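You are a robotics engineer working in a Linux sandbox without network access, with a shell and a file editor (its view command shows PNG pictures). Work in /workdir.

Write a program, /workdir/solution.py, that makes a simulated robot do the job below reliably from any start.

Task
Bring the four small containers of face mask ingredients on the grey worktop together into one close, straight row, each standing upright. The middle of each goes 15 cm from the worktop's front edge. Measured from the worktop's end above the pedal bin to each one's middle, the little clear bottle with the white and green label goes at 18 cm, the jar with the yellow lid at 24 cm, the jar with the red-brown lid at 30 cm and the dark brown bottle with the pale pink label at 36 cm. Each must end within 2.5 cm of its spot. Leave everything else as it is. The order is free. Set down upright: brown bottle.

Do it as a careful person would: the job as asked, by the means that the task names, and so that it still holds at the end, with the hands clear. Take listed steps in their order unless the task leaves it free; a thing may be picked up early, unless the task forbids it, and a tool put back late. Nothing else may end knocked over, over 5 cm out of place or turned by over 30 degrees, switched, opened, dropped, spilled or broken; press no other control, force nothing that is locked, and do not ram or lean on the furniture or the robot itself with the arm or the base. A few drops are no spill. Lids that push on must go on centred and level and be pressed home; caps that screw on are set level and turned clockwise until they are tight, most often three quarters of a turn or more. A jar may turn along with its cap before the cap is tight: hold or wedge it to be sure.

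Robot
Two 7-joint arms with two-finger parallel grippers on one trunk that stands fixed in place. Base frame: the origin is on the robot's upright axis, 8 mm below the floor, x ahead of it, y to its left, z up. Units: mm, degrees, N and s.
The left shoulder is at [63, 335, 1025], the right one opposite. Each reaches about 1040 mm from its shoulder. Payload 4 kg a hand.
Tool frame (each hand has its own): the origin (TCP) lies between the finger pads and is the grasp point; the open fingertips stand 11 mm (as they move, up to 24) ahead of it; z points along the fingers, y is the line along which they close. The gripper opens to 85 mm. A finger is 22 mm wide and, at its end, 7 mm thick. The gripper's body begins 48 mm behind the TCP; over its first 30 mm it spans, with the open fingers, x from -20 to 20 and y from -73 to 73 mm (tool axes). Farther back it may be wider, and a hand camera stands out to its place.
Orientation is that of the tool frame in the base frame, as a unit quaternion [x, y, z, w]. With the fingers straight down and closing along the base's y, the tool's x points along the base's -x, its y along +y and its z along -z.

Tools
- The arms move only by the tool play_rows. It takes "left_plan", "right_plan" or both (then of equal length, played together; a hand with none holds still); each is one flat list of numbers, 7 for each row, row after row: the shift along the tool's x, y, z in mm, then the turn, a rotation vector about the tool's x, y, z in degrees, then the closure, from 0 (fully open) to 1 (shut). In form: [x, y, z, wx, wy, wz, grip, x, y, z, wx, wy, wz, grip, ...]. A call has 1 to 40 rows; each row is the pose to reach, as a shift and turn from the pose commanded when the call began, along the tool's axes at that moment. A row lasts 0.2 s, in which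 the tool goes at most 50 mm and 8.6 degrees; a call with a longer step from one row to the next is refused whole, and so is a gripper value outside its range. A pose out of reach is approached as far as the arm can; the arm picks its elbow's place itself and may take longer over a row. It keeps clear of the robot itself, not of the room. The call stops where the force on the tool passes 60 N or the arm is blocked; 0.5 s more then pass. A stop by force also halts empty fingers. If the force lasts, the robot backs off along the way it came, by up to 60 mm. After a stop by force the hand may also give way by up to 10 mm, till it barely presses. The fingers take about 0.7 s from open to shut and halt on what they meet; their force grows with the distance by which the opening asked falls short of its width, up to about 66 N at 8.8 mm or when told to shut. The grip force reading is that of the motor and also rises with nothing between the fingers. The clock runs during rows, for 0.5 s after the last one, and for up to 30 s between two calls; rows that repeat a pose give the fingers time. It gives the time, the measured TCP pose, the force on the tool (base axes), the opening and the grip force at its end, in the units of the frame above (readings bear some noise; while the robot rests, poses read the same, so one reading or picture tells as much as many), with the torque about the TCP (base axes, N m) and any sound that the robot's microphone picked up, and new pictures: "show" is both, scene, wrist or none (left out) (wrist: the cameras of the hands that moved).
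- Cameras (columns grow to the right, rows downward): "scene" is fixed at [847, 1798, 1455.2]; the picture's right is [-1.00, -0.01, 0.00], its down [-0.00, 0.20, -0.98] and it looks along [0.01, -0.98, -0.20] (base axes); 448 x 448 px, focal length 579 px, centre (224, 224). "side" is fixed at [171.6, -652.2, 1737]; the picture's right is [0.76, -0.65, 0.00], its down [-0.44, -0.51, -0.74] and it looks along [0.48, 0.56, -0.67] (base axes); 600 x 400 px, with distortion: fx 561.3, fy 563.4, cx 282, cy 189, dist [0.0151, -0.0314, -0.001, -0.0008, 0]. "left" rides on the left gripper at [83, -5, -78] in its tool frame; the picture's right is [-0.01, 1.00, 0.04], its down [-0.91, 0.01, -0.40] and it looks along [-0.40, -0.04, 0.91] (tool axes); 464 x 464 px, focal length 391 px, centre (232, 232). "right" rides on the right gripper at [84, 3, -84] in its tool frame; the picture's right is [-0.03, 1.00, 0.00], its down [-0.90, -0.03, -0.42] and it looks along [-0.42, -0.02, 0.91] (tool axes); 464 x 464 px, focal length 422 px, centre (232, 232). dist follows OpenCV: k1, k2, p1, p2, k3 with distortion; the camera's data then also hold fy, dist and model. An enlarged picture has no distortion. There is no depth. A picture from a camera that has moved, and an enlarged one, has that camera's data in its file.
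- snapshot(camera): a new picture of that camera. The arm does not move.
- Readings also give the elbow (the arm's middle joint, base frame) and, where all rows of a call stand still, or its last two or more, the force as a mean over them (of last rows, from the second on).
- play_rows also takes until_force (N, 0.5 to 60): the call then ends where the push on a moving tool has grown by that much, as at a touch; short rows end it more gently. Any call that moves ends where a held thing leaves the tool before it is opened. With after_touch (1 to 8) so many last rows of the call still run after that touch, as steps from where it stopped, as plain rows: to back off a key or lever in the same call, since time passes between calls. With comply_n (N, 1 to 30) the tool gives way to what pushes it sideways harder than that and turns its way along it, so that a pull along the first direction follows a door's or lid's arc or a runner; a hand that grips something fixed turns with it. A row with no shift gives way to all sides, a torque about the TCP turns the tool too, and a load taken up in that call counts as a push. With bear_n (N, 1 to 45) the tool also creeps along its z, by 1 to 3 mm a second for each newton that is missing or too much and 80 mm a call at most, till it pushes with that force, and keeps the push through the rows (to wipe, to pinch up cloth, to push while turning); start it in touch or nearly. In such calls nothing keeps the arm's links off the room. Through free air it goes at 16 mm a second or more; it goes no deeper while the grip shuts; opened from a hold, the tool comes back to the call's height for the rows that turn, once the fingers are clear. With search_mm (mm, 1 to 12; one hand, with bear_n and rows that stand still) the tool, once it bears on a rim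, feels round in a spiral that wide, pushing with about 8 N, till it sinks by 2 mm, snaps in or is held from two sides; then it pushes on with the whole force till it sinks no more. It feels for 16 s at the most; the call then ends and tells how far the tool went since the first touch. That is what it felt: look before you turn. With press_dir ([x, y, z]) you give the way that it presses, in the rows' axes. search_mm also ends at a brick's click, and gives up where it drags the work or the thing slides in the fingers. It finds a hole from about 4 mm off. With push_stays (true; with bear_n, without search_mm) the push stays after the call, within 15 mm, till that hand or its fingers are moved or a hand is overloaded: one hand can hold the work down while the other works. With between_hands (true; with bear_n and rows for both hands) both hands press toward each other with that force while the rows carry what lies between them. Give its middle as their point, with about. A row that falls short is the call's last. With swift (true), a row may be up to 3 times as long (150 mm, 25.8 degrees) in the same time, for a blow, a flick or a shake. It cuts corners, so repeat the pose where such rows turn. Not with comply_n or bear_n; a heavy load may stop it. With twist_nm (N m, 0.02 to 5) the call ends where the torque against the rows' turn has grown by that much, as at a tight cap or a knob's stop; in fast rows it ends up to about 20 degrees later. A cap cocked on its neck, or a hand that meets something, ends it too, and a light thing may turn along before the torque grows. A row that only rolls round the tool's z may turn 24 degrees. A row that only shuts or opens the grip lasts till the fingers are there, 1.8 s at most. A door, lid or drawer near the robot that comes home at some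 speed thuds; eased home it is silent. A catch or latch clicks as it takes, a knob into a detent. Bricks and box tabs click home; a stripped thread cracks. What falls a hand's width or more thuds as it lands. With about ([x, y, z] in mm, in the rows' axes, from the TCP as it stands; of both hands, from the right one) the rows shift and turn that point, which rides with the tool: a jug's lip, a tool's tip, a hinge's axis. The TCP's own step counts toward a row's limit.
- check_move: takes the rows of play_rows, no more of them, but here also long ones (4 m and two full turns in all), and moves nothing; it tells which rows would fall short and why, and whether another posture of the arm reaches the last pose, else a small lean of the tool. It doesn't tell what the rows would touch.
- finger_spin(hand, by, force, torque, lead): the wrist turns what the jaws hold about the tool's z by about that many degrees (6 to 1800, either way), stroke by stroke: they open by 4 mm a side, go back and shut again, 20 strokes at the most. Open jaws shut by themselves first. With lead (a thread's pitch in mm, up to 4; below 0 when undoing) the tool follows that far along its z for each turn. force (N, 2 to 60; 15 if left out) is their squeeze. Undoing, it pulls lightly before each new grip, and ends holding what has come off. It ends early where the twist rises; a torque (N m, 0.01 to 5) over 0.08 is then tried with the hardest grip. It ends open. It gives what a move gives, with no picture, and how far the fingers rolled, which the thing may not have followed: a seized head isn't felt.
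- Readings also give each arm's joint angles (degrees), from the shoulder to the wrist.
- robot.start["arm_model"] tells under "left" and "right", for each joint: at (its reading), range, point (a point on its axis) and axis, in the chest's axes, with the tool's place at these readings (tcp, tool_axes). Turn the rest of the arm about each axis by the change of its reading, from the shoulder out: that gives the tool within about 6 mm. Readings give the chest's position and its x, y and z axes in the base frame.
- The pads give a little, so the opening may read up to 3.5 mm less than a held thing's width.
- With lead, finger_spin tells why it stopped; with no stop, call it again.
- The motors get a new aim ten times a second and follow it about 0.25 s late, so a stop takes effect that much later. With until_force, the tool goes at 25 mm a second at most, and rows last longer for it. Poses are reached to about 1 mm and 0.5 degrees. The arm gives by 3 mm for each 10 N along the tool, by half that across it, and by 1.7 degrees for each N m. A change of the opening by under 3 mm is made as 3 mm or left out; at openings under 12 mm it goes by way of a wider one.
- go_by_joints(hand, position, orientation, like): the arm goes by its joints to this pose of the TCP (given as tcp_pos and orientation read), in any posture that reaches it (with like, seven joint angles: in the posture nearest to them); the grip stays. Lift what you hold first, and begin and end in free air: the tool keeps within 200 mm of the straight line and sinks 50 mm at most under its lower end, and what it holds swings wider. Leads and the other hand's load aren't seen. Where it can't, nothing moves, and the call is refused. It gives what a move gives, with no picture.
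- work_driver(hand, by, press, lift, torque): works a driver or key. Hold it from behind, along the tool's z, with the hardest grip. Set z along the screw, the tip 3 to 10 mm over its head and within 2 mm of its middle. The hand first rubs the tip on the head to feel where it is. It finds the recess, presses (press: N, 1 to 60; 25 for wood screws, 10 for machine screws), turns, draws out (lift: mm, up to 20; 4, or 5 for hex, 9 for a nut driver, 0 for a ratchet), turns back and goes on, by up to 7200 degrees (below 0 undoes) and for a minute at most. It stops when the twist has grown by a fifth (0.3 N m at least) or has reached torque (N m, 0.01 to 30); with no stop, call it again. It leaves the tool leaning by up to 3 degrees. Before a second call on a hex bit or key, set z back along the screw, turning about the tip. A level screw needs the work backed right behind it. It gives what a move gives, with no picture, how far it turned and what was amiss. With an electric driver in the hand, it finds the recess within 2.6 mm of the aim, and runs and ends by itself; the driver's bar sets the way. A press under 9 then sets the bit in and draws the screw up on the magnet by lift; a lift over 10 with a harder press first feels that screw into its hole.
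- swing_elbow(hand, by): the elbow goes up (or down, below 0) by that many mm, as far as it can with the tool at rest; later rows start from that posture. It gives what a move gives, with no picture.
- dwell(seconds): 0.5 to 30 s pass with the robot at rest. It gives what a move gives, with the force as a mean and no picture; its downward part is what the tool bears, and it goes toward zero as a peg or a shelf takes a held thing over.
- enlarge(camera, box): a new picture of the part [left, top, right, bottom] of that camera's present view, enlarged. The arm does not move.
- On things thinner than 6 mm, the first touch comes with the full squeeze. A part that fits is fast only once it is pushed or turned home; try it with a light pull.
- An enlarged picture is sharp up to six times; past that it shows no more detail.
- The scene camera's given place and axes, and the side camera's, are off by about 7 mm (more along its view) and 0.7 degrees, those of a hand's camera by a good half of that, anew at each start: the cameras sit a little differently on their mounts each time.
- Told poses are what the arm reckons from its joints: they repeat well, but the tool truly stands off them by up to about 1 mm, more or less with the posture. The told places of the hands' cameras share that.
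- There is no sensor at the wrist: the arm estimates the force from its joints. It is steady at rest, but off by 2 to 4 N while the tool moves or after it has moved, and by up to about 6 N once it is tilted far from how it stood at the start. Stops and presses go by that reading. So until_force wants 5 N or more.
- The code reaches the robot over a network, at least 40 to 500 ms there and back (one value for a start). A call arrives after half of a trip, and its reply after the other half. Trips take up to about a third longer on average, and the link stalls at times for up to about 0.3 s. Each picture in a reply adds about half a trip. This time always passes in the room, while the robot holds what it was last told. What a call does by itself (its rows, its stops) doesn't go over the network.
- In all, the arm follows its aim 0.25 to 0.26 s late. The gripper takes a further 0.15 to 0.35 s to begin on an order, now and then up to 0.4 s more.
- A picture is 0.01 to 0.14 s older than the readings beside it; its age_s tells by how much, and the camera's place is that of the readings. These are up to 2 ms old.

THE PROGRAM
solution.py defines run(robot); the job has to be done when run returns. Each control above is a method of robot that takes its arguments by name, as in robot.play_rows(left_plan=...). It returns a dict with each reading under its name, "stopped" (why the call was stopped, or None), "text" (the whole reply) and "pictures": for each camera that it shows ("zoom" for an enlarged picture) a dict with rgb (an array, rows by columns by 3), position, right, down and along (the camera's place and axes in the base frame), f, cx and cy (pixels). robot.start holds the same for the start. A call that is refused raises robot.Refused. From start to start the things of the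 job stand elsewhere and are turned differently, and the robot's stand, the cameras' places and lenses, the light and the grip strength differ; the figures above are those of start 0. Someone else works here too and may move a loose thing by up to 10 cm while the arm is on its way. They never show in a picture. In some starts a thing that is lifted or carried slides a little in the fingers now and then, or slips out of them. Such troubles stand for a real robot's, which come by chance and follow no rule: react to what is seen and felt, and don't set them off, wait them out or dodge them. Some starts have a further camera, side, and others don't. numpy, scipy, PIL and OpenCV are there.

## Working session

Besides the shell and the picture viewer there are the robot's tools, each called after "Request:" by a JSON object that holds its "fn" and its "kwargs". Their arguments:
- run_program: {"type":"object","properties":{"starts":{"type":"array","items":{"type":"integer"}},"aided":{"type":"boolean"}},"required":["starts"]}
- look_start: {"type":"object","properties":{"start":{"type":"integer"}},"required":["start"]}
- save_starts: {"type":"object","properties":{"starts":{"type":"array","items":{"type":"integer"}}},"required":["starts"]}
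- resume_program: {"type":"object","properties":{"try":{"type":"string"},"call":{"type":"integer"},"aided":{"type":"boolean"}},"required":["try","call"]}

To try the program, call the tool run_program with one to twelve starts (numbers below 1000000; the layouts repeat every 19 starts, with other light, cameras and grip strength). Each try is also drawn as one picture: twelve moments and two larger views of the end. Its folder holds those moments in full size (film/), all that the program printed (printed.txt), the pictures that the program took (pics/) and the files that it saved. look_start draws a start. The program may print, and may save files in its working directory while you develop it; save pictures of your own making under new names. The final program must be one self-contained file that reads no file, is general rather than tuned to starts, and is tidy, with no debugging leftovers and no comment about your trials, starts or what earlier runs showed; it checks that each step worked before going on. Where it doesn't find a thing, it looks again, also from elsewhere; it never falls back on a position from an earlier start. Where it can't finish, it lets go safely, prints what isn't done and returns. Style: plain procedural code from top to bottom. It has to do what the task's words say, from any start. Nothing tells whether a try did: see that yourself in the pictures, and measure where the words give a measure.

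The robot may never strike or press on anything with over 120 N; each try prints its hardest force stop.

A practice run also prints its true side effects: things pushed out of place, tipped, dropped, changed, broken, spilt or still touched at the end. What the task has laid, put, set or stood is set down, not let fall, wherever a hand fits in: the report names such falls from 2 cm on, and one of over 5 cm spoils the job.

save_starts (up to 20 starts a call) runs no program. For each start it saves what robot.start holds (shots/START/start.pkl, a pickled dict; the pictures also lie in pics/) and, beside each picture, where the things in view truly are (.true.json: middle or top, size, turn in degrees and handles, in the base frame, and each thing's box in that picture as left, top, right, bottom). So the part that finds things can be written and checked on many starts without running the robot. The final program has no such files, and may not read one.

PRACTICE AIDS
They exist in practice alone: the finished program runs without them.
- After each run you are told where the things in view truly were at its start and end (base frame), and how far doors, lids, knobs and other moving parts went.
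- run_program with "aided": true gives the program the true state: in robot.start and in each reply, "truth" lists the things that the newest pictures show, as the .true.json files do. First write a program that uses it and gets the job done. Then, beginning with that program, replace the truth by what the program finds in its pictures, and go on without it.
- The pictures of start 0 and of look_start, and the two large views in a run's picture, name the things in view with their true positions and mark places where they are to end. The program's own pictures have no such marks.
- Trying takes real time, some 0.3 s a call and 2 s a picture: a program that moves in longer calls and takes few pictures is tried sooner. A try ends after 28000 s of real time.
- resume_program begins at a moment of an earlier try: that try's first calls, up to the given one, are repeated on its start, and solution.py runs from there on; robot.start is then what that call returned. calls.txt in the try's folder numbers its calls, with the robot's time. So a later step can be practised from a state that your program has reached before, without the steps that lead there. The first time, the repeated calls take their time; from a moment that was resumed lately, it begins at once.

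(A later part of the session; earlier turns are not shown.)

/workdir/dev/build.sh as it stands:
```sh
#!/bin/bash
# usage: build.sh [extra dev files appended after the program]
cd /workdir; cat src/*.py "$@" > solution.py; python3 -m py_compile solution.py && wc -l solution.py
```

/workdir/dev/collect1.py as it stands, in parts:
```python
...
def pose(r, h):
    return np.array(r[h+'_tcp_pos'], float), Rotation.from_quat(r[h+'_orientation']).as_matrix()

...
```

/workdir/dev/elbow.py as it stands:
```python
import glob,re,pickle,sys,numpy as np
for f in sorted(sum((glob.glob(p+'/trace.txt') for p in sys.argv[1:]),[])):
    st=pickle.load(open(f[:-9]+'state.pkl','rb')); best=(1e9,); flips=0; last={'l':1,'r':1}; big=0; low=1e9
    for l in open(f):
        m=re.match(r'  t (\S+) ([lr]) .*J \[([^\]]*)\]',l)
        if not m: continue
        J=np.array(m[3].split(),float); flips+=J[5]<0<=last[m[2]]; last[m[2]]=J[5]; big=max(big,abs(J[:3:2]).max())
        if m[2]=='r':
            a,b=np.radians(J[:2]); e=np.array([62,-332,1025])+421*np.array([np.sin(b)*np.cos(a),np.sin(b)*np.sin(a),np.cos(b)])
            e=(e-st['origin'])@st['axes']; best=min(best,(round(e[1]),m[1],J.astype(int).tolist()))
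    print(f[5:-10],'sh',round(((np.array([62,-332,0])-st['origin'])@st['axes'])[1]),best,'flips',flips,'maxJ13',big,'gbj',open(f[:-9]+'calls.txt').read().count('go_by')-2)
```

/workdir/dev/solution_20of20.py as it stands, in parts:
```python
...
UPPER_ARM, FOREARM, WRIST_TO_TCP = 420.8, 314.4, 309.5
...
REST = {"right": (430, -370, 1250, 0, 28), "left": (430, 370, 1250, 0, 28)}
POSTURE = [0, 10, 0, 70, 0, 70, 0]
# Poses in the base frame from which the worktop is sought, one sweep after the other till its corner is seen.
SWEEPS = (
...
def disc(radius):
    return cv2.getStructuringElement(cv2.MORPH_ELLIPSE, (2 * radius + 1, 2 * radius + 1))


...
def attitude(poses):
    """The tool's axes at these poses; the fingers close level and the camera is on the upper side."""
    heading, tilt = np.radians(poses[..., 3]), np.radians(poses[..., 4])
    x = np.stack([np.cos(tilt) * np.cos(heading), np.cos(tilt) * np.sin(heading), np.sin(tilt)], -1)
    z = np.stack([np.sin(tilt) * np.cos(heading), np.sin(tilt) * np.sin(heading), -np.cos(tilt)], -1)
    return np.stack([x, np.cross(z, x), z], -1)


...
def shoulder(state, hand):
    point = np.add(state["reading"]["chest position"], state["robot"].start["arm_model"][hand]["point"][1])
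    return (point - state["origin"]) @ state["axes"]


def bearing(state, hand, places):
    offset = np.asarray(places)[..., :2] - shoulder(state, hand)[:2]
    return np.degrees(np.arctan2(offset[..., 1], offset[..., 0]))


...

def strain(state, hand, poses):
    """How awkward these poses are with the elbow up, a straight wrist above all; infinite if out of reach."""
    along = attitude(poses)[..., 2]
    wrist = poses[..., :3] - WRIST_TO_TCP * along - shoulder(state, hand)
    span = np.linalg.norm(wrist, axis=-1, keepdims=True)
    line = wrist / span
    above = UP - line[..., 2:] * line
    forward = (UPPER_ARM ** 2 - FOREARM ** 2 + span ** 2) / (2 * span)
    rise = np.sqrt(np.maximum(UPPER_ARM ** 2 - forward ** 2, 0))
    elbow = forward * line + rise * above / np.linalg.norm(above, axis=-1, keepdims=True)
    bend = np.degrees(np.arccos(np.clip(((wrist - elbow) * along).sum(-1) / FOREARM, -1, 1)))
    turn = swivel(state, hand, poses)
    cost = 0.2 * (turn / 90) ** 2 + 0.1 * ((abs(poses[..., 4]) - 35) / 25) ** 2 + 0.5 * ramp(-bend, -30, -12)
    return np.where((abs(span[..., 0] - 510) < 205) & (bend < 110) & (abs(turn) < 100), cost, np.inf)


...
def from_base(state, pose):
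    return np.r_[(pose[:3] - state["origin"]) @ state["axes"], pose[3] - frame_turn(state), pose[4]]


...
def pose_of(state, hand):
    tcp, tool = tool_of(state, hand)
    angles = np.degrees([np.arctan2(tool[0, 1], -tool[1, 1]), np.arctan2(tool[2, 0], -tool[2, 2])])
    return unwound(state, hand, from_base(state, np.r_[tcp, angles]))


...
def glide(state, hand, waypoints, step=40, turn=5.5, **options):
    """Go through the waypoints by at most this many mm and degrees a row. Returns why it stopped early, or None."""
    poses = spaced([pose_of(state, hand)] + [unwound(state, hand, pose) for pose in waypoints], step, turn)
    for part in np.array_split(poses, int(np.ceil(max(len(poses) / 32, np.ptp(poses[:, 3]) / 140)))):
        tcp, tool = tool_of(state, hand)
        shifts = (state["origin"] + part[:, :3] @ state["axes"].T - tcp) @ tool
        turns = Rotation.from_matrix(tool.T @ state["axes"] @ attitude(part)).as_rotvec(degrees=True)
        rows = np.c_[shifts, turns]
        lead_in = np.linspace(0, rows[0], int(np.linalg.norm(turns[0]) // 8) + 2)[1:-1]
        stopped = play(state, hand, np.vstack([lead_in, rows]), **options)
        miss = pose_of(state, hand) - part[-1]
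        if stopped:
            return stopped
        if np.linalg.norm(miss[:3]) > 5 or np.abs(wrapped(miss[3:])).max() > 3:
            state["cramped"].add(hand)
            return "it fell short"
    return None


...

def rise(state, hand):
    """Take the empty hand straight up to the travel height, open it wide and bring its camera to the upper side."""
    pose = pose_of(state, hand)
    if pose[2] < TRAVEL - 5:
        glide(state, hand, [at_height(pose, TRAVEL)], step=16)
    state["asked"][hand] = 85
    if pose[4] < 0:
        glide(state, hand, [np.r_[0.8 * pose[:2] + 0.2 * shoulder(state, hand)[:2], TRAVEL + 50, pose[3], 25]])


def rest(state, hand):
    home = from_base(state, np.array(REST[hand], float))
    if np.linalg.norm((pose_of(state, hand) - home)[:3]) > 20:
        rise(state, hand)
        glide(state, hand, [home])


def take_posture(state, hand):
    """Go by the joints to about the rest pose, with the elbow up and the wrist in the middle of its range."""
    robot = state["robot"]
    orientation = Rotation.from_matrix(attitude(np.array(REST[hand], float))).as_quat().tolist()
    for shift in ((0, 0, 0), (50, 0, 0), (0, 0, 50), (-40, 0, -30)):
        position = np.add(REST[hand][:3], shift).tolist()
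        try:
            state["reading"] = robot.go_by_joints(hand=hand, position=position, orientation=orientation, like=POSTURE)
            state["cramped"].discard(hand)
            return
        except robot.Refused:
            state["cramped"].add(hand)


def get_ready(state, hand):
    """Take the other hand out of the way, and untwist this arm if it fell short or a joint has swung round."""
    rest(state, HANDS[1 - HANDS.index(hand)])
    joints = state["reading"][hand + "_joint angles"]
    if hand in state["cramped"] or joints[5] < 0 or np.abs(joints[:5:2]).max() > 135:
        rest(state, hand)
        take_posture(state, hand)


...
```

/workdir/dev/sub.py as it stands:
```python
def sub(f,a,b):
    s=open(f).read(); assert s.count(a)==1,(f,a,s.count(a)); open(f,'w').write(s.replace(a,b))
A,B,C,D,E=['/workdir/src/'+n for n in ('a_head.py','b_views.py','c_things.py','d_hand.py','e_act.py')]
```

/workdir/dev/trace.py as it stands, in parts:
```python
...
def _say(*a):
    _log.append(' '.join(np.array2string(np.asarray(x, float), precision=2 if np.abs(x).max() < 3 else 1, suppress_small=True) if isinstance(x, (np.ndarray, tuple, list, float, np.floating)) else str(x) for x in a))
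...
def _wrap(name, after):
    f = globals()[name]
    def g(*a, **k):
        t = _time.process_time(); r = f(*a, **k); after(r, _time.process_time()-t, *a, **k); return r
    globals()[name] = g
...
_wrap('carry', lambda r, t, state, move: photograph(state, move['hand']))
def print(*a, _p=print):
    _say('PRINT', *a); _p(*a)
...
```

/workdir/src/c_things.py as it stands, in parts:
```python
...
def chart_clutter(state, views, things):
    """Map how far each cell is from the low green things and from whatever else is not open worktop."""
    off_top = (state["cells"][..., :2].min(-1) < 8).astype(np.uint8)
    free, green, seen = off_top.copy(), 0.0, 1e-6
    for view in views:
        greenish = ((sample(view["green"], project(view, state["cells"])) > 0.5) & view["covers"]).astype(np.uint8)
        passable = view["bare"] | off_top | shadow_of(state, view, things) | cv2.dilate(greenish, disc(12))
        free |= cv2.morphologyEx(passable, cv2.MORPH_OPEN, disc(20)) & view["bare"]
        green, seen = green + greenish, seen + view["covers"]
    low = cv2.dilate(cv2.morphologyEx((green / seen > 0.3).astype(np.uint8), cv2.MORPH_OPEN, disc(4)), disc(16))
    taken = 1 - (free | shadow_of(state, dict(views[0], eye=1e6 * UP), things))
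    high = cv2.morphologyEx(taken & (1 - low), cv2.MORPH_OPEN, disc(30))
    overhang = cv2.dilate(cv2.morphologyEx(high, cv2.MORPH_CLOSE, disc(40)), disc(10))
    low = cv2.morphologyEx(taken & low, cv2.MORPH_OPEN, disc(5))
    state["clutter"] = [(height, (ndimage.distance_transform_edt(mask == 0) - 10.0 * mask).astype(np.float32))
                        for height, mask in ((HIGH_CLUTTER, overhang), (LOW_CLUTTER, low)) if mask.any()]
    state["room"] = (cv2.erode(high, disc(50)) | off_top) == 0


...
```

```bash
cd /workdir && python3 - <<'EOF'
exec(open('/workdir/dev/sub.py').read())
sub(C,'''    overhang = cv2.dilate(cv2.morphologyEx(high, cv2.MORPH_CLOSE, disc(40)), disc(10))
''','''    # The top shows between the rack's wires, and its rim stands out over its foot.
    overhang = cv2.dilate(cv2.morphologyEx(high, cv2.MORPH_CLOSE, np.ones((111, 1), np.uint8)), disc(10))
''')
sub(A,'''POSTURE = [0, 10, 0, 70, 0, 70, 0]
''','''# Reaching out with a nearly straight wrist, an arm can untwist without swinging its elbow.
REACHING = {"right": (740, -330, 1270, 0, 65), "left": (740, 330, 1270, 0, 65)}
POSTURE = [0, 10, 0, 70, 0, 70, 0]
''')
sub(D,'''def strain(state, hand, poses):''','''def wrist_at(poses):
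    return poses[..., :3] - WRIST_TO_TCP * attitude(poses)[..., 2]


def strain(state, hand, poses):''')
sub(D,"wrist = poses[..., :3] - WRIST_TO_TCP * along - shoulder(state, hand)","wrist = wrist_at(poses) - shoulder(state, hand)")
sub(E,"np.linalg.norm(miss[:3]) > 5 or","np.linalg.norm(miss[:3]) > 8 or")
sub(E,'''def rise(state, hand):''','''def lift_elbow(state, hand):
    """Bring an elbow that has swung aside back over the arm's line, where it is clear of the walls."""
    elbow = (state["reading"][hand + "_elbow"] - state["origin"]) @ state["axes"] - shoulder(state, hand)
    line = np.radians(bearing(state, hand, wrist_at(pose_of(state, hand))))
    if abs(elbow[1] * np.cos(line) - elbow[0] * np.sin(line)) > 120:
        try:
            state["reading"] = state["robot"].swing_elbow(hand=hand, by=200)
        except state["robot"].Refused:
            state["cramped"].add(hand)


def rise(state, hand):''')
sub(E,'''TRAVEL + 50, pose[3], 25]])
''','''TRAVEL + 50, pose[3], 25]])
    lift_elbow(state, hand)
''')
sub(E,'''def take_posture(state, hand):
    """Go by the joints to about the rest pose, with''','''def take_posture(state, hand, pose):
    """Go by the joints to about this pose of the base frame, with''')
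sub(E,"with the elbow up and the wrist in the middle of its range.","with the elbow up and the wrist in mid range.")
sub(E,"Rotation.from_matrix(attitude(np.array(REST[hand], float))).as_quat()","Rotation.from_matrix(attitude(np.array(pose, float))).as_quat()")
sub(E,"np.add(REST[hand][:3], shift)","np.add(pose[:3], shift)")
sub(E,'''np.abs(joints[:5:2]).max() > 135:
        rest(state, hand)
        take_posture(state, hand)
''','''np.abs(joints[:5:2]).max() > 120:
        rise(state, hand)
        glide(state, hand, [from_base(state, np.array(REACHING[hand], float))])
        take_posture(state, hand, REACHING[hand])
''')
sub(E,'''        take_posture(state, hand)
''','''        take_posture(state, hand, REST[hand])
''')
sub('dev/trace.py',"def print(*a","""def _joints(tag):
    def f(r, t, state, hand, *a):
        R = state['reading']
        if _S.get('logged') is not R: _say('  t', R['time_s'], hand[0], 0, tag, pose_of(state, hand), 'J', np.round(R[hand+'_joint angles']), R['stopped'] or '', R['text'].split('\\n')[0][:100])
    return f
_wrap('play', lambda r, t, state, *a, **k: _S.update(logged=state['reading']))
_wrap('lift_elbow', _joints('ELBOW')); _wrap('take_posture', _joints('POSTURE'))
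def print(*a""")
EOF
cat > dev/flip.py <<'EOF'

# practice only: start each arm with a flipped wrist or shoulder, to exercise the untwisting
_take_stock = take_stock
def take_stock(state, views=None):
    _take_stock(state, views)
    if views:
        for hand, like in (('right', [0, 10, 0, 85, 170, -20, -170]), ('right', [170, -10, 170, 85, 0, 20, 0]), ('left', [0, 10, 0, 85, -170, -20, 170])):
            get_ready(state, hand); rise(state, hand); glide(state, hand, [from_base(state, np.array(REACHING[hand], float))])
            keep = POSTURE[:]; POSTURE[:] = like; take_posture(state, hand, REACHING[hand]); POSTURE[:] = keep
            rest(state, hand); print('flipped'); get_ready(state, hand)
EOF
bash dev/build.sh dev/trace.py dev/flip.py
```

```text
1353 solution.py
```

Request:
{"fn": "run_program", "kwargs": {"starts": [5021,1003], "aided": true}}

```text
start 5021: the program ran to its end; ended at 352 s after 134 calls; force stops 0; side effects: none; picture: runs/020_start5021/film.png
truly, at the start (base frame, mm): oil dropper bottle middle [529.0, -141.0, 957.0], turned -47.0 degrees; right sink unit worktop top [964.0, -60.0, 917.0], turned -137.0 degrees; spice jar middle [906.0, 148.0, 967.0], turned -98.0 degrees; turmeric jar middle [814.0, 139.0, 954.0], turned -47.0 degrees; rose water bottle middle [606.0, -174.0, 969.0], turned 15.0 degrees; lid middle [529.0, -141.0, 992.0], turned -47.0 degrees; lid middle [606.0, -174.0, 1014.0], turned 15.0 degrees
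truly, at the end (base frame, mm): oil dropper bottle middle [684.0, -103.0, 957.0], turned -62.0 degrees; right sink unit worktop top [964.0, -60.0, 917.0], turned -137.0 degrees; spice jar middle [728.0, -65.0, 967.0], turned -83.0 degrees; turmeric jar middle [771.0, -21.0, 954.0], turned -1.0 degrees; rose water bottle middle [814.0, 17.0, 969.0], turned 37.0 degrees; lid middle [684.0, -103.0, 992.0], turned -62.0 degrees
flipped
flipped
flipped
Done: the jar with the yellow lid stands 1 mm from its spot.
Done: the jar with the red-brown lid stands 1 mm from its spot.
Done: the brown bottle stands 1 mm from its spot.
Done: the clear bottle stands 1 mm from its spot.

start 1003: the program ran to its end; ended at 416 s after 154 calls; force stops 0; side effects: none; picture: runs/020_start1003/film.png
truly, at the start (base frame, mm): oil dropper bottle middle [518.0, -11.0, 951.0], turned -41.0 degrees; right sink unit worktop top [893.0, 62.0, 911.0], turned -131.0 degrees; spice jar middle [761.0, 219.0, 961.0], turned -67.0 degrees; turmeric jar middle [770.0, 300.0, 947.0], turned -41.0 degrees; rose water bottle middle [624.0, -147.0, 962.0], turned -39.0 degrees; lid middle [518.0, -11.0, 985.0], turned -41.0 degrees; lid middle [624.0, -147.0, 1007.0], turned -39.0 degrees; lid middle [761.0, 219.0, 1005.0], turned -67.0 degrees; lid middle [770.0, 300.0, 980.0], turned -41.0 degrees
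truly, at the end (base frame, mm): oil dropper bottle middle [620.0, -12.0, 951.0], turned -10.0 degrees; right sink unit worktop top [893.0, 62.0, 911.0], turned -131.0 degrees; spice jar middle [658.0, 33.0, 961.0], turned -149.0 degrees; turmeric jar middle [698.0, 78.0, 947.0], turned -11.0 degrees; rose water bottle middle [735.0, 124.0, 962.0], turned -54.0 degrees
truly, parts that move: left sink unit cupboard door turns from 0 (shut) to 94 (open) degrees: 0 at the start, 0 to 0 on the way, 0 at the end
flipped
flipped
flipped
Done: the jar with the yellow lid stands 1 mm from its spot.
Done: the jar with the red-brown lid stands 1 mm from its spot.
Done: the brown bottle stands 1 mm from its spot.
Done: the clear bottle stands 1 mm from its spot.
```

```bash
cd /workdir && for f in runs/020*/trace.txt; do echo $f; grep "^  t \|PRINT" $f | sed -E 's/open.*J \[/J [/' | grep -B1 -A1 "ELBOW\|POSTURE\|flipped" | cut -c1-190; done; python3 dev/elbow.py 'runs/020*'
```

```text
runs/020_start1003/trace.txt
  t 2.2 r 8  [ 447.5 -106.9 1169.7  180.     0. ] J [ 14.  21. -27.  60.  10. 101. 142.] 
  t 9.7 r 0 POSTURE [ 429.9 -370.5 1250.    -0.2   27.9] J [-20. -10.  -8.  84.  -7.  78.  12.]  time_s: 9.7
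  t 12. l 8  [ 379.5  258.4 1169.8 -180.1    0. ] J [-11.   3. -25.  81.   1.  96. 166.] 
  t 20.8 l 0 POSTURE [ 430.1  370.3 1250.    -0.1   27.8] J [-15. -10.  -3.  84.  -6.  78.  12.]  time_s: 20.8
  t 22.5 r 5  [ 500.1 -309.2 1270.1   -9.8   34.9] J [-17.  -4. -24.  79.   8.  71. -18.] 
--
  t 91.4 r 10  [449.3  15.8 359.   40.3  65. ] J [-18.  14. -24.  84.  20.  19. -16.] 
  t 100.1 r 0 POSTURE [448.7  17.3 358.5  40.8  65.1] J [   8.   12.   10.   85.  170.  -19. -171.]  time_s: 100.1
  t 100.1 r 0 ELBOW [448.7  17.3 358.5  40.8  65.1] J [   8.   12.   10.   85.  170.  -19. -171.]  time_s: 100.1
  t 105.6 r 10  [ 236.4 -213.8  340.4   40.2   28. ] J [  87.   25.  139.   86.  143.  -93. -136.] 
PRINT flipped
  t 107.9 r 0 ELBOW [ 236.8 -214.1  340.6   40.2   27.9] J [ 126.   14.  154.   85.  162.  -82. -154.]  time_s: 107.9
  t 110.6 r 10  [447.8  16.9 357.9  40.4  65. ] J [  50.   21.   73.   86.  118.  -31. -133.] 
  t 116.8 r 0 POSTURE [447.8  17.3 358.3  40.   65.3] J [-34.  17. -47.  84.  44.  23. -35.]  time_s: 116.8
  t 116.8 r 0 ELBOW [447.8  17.3 358.3  40.   65.3] J [-34.  17. -47.  84.  44.  23. -35.]  time_s: 116.8
  t 118.1 r 3  [448.3  16.8 359.7  40.7  64.8] J [-35.  18. -48.  83.  43.  24. -33.] 
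  t 128.3 r 0 POSTURE [448.2  16.7 358.5  40.7  64.9] J [162. -12. 162.  85.   5.  18.  -1.]  time_s: 128.3
  t 128.3 r 0 ELBOW [448.2  16.7 358.5  40.7  64.9] J [162. -12. 162.  85.   5.  18.  -1.]  time_s: 128.3
  t 131. r 10  [ 237.4 -213.5  338.7   40.3   28.2] J [128.  14. 156.  86. -18.  81.  25.] 
PRINT flipped
  t 133.7 r 10  [448.9  17.2 358.3  40.4  64.6] J [149. -14. 144.  85.  22.  20. -15.] 
  t 143.1 r 0 POSTURE [448.4  17.3 358.9  40.6  64.7] J [-34.  17. -47.  83.  42.  24. -32.]  time_s: 143.1
  t 143.1 r 0 ELBOW [448.4  17.3 358.9  40.6  64.7] J [-34.  17. -47.  83.  42.  24. -32.]  time_s: 143.1
  t 146.6 r 10  [ 237.9 -213.8  337.5   40.5   28.5] J [-75. -16. -41.  84. -25.  83.  30.] 
  t 149.3 l 10  [ 19.2 519.3 359.8  40.8  64.8] J [ 2. 12.  2. 84. -1. 19.  0.] 
  t 157.8 l 0 POSTURE [ 19.2 518.8 359.2  40.5  65. ] J [ -30.   16.  -41.   84. -143.  -22.  151.]  time_s: 157.8
  t 157.8 l 0 ELBOW [ 19.2 518.8 359.2  40.5  65. ] J [ -30.   16.  -41.   84. -143.  -22.  151.]  time_s: 157.8
  t 160.9 l 10  [-241.9  346.9  338.8   40.3   28.2] J [ -91.   28. -129.   84. -142.  -88.  152.] 
PRINT flipped
  t 162.6 l 0 ELBOW [-241.7  347.6  338.6   40.4   28.1] J [-111.   19. -129.   84. -157.  -81.  166.]  time_s: 162.6
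  t 165.4 l 10  [ 19.1 519.6 358.3  40.6  64.8] J [ -46.   26.  -71.   83. -113.  -33.  132.] 
  t 174.7 l 0 POSTURE [ 19.7 519.  359.   40.5  65.1] J [-34.  17. -47.  84.  42.  23. -33.]  time_s: 174.7
  t 182.4 l 11  [ 61.  317.3 292.4  22.8  22. ] J [ -4.  34. -54.  45.  35.  90. -15.] 
--
  t 214.7 l 9  [ 55.8 209.8 169.8   0.   30. ] J [-22.  33. -73.  87.  39.  54. -15.] 
  t 217.4 l 0 ELBOW [ 55.8 209.6 169.7   0.   30. ] J [  6.  18. -21.  88.  -2.  46.  16.]  time_s: 217.4
  t 218.7 l 3  [ 55.1 209.9 170.2   0.1  29.8] J [  7.  17. -21.  88.  -2.  47.  16.] 
--
  t 352.3 r 9  [151.3 241.4 165.2  82.6  29.8] J [-129.  -44. -120.   59.  -56.   71.   42.] 
  t 354.4 r 0 ELBOW [151.2 241.1 165.   82.6  29.9] J [-141.  -36. -153.   60.  -31.   61.   31.]  time_s: 354.4
  t 355.8 r 3  [149.3 239.9 169.7  82.6  29.8] J [-140.  -36. -150.   60.  -32.   62.   32.] 
  t 364.6 r 13  [446.6  15.9 359.9  40.3  65.1] J [-150.  -16. -135.   84.  -43.   24.   36.] 
  t 370.7 r 0 POSTURE [447.7  16.9 359.3  40.5  64.8] J [-34.  17. -47.  83.  42.  23. -33.]  time_s: 370.7
  t 374. r 12  [108.3 131.3 290.6  72.6  22.1] J [  5.  31. -59.  52.  35.  87. -18.] 
--
  t 403.1 r 10  [150.3 180.6 170.1  82.6  30. ] J [ -7.  40. -66.  72.  42.  60. -13.] 
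  t 405.4 r 0 ELBOW [150.5 180.5 169.8  82.6  30. ] J [  9.  28. -27.  73.   8.  51.   8.]  time_s: 405.4
  t 406.8 r 3  [150.5 180.6 169.8  82.5  29.8] J [ 10.  29. -27.  73.   9.  52.   8.] 
runs/020_start5021/trace.txt
  t 7.6 r 0 POSTURE [ 430.6 -370.1 1250.1   -0.1   27.9] J [-18. -10.  -5.  84.  -6.  78.  12.]  time_s: 7.6
  t 15.2 l 0 POSTURE [ 430.2  370.  1250.     0.    28.1] J [-14. -10.  -3.  85.  -6.  78.  11.]  time_s: 15.2
  t 17. r 5  [ 500.  -309.7 1270.7   -9.7   35.1] J [-14.  -5. -21.  80.   8.  71. -18.] 
--
  t 79.3 r 10  [353.1  66.3 354.9  46.8  65. ] J [-20.  14. -26.  84.  22.  20. -18.] 
  t 87.8 r 0 POSTURE [353.   66.2 353.1  47.   65.2] J [   8.   12.   10.   85.  170.  -18. -172.]  time_s: 87.8
  t 87.8 r 0 ELBOW [353.   66.2 353.1  47.   65.2] J [   8.   12.   10.   85.  170.  -18. -172.]  time_s: 87.8
  t 93. r 10  [ 169.1 -186.5  335.1   46.4   27.8] J [  87.   24.  139.   85.  143.  -93. -137.] 
PRINT flipped
  t 95.1 r 0 ELBOW [ 169.1 -186.6  335.    46.5   27.7] J [ 124.   14.  153.   85.  161.  -82. -154.]  time_s: 95.1
  t 97.8 r 10  [351.5  66.7 354.   47.2  64.8] J [  50.   21.   73.   86.  118.  -32. -133.] 
  t 104. r 0 POSTURE [352.7  66.2 353.3  46.5  65. ] J [-34.  17. -46.  83.  43.  23. -34.]  time_s: 104.0
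  t 104. r 0 ELBOW [352.7  66.2 353.3  46.5  65. ] J [-34.  17. -46.  83.  43.  23. -34.]  time_s: 104.0
  t 105.1 r 3  [352.6  66.3 353.   47.2  65. ] J [-35.  17. -47.  83.  42.  23. -33.] 
  t 115.2 r 0 POSTURE [352.9  66.7 353.   47.   65. ] J [162. -12. 162.  85.   4.  18.  -1.]  time_s: 115.2
  t 115.2 r 0 ELBOW [352.9  66.7 353.   47.   65. ] J [162. -12. 162.  85.   4.  18.  -1.]  time_s: 115.2
  t 117.7 r 10  [ 169.2 -187.4  333.8   46.9   28.1] J [128.  13. 156.  86. -18.  81.  26.] 
PRINT flipped
  t 120.3 r 10  [353.1  66.3 352.7  46.8  64.7] J [148. -14. 143.  85.  23.  20. -16.] 
  t 129.5 r 0 POSTURE [352.9  66.5 353.1  47.   65.1] J [-34.  17. -46.  84.  42.  23. -33.]  time_s: 129.5
  t 129.5 r 0 ELBOW [352.9  66.5 353.1  47.   65.1] J [-34.  17. -46.  84.  42.  23. -33.]  time_s: 129.5
  t 132.8 r 10  [ 169.  -186.9  334.5   46.9   28.2] J [-75. -16. -42.  84. -25.  83.  30.] 
  t 135.4 l 10  [-128.9  518.5  353.9   47.    64.9] J [-2. 12. -2. 84.  2. 19. -2.] 
  t 143.9 l 0 POSTURE [-128.4  517.6  353.9   47.    65.2] J [ -30.   16.  -40.   84. -144.  -21.  151.]  time_s: 143.9
  t 143.9 l 0 ELBOW [-128.4  517.6  353.9   47.    65.2] J [ -30.   16.  -40.   84. -144.  -21.  151.]  time_s: 143.9
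  t 146.9 l 10  [-370.2  319.   334.9   46.5   28. ] J [ -91.   28. -128.   83. -142.  -89.  152.] 
PRINT flipped
  t 148.3 l 0 ELBOW [-370.6  319.5  334.8   46.7   27.8] J [-110.   19. -128.   83. -157.  -82.  166.]  time_s: 148.3
  t 151.7 l 10  [-130.   517.5  353.    47.    64.9] J [ -46.   26.  -72.   83. -113.  -33.  131.] 
  t 161.3 l 0 POSTURE [-128.7  517.8  353.    46.9   64.9] J [-32.  16. -43.  83.  38.  22. -30.]  time_s: 161.3
  t 169.1 l 12  [ 85.2 205.1 287.5  14.6  31.1] J [ 18.  41. -50.  34.  40.  82. -12.] 
--
  t 306. r 10  [353.6  66.1 352.2  46.9  64.6] J [  24.   13.   31.   85.  154.  -21. -158.] 
  t 313. r 0 POSTURE [353.   66.7 353.4  46.9  65. ] J [-35.  18. -48.  83.  43.  23. -33.]  time_s: 313.0
  t 315.8 r 11  [104.6  95.9 293.5  68.   22.2] J [ -8.  29. -58.  54.  32.  87. -17.] 
020_start1003 sh -425 (-469, '416.1', [-3, -10, 6, 85, -3, 78, 8]) flips 2 maxJ13 162.0 gbj 7
020_start5021 sh -430 (-476, '255.9', [-8, -10, 2, 84, 176, -78, -170]) flips 3 maxJ13 162.0 gbj 7
```

```bash
cd /workdir && ls src dev && cat dev/build.sh dev/sub.py && wc -l src/* && grep -n "POSTURE\|REACHING" src/*
```

```text
dev:
base.py
build.sh
cache.py
camlook.py
carries.py
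clut.py
collect1.py
corner_check.py
elbow.py
ends017.txt
ends018.txt
find_test.py
fit.pkl
fit2.py
fit_test.py
flip.py
gripview.py
l15.py
m_right.png
m_scene.png
m_side1.png
m_side2.png
misplace.py
mont.py
o.png
o2.png
off.py
oil.py
p1.py
p2.py
p3.py
p4.py
p5.py
plan_test.py
res1.py
right_test.py
rt_013_start8008.txt
rt_014_start2021.txt
rt_015_start11.txt
rt_015_start13.txt
rt_015_start2.txt
rt_015_start4.txt
score.py
showviews.py
sites.py
solution_20of20.py
src_v1
st0.pkl
st15.pkl
st16.pkl
st4.pkl
st6.pkl
st9.pkl
sub.py
t.py
topple.py
trace.py
truths.py

src:
a_head.py
b_views.py
c_things.py
d_hand.py
e_act.py
#!/bin/bash
# usage: build.sh [extra dev files appended after the program]
cd /workdir; cat src/*.py "$@" > solution.py; python3 -m py_compile solution.py && wc -l solution.py
def sub(f,a,b):
    s=open(f).read(); assert s.count(a)==1,(f,a,s.count(a)); open(f,'w').write(s.replace(a,b))
A,B,C,D,E=['/workdir/src/'+n for n in ('a_head.py','b_views.py','c_things.py','d_hand.py','e_act.py')]
   74 src/a_head.py
  224 src/b_views.py
  288 src/c_things.py
  350 src/d_hand.py
  352 src/e_act.py
 1288 total
src/a_head.py:52:REACHING = {"right": (740, -330, 1270, 0, 65), "left": (740, 330, 1270, 0, 65)}
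src/a_head.py:53:POSTURE = [0, 10, 0, 70, 0, 70, 0]
src/e_act.py:102:            state["reading"] = robot.go_by_joints(hand=hand, position=position, orientation=orientation, like=POSTURE)
src/e_act.py:115:        glide(state, hand, [from_base(state, np.array(REACHING[hand], float))])
src/e_act.py:116:        take_posture(state, hand, REACHING[hand])
```

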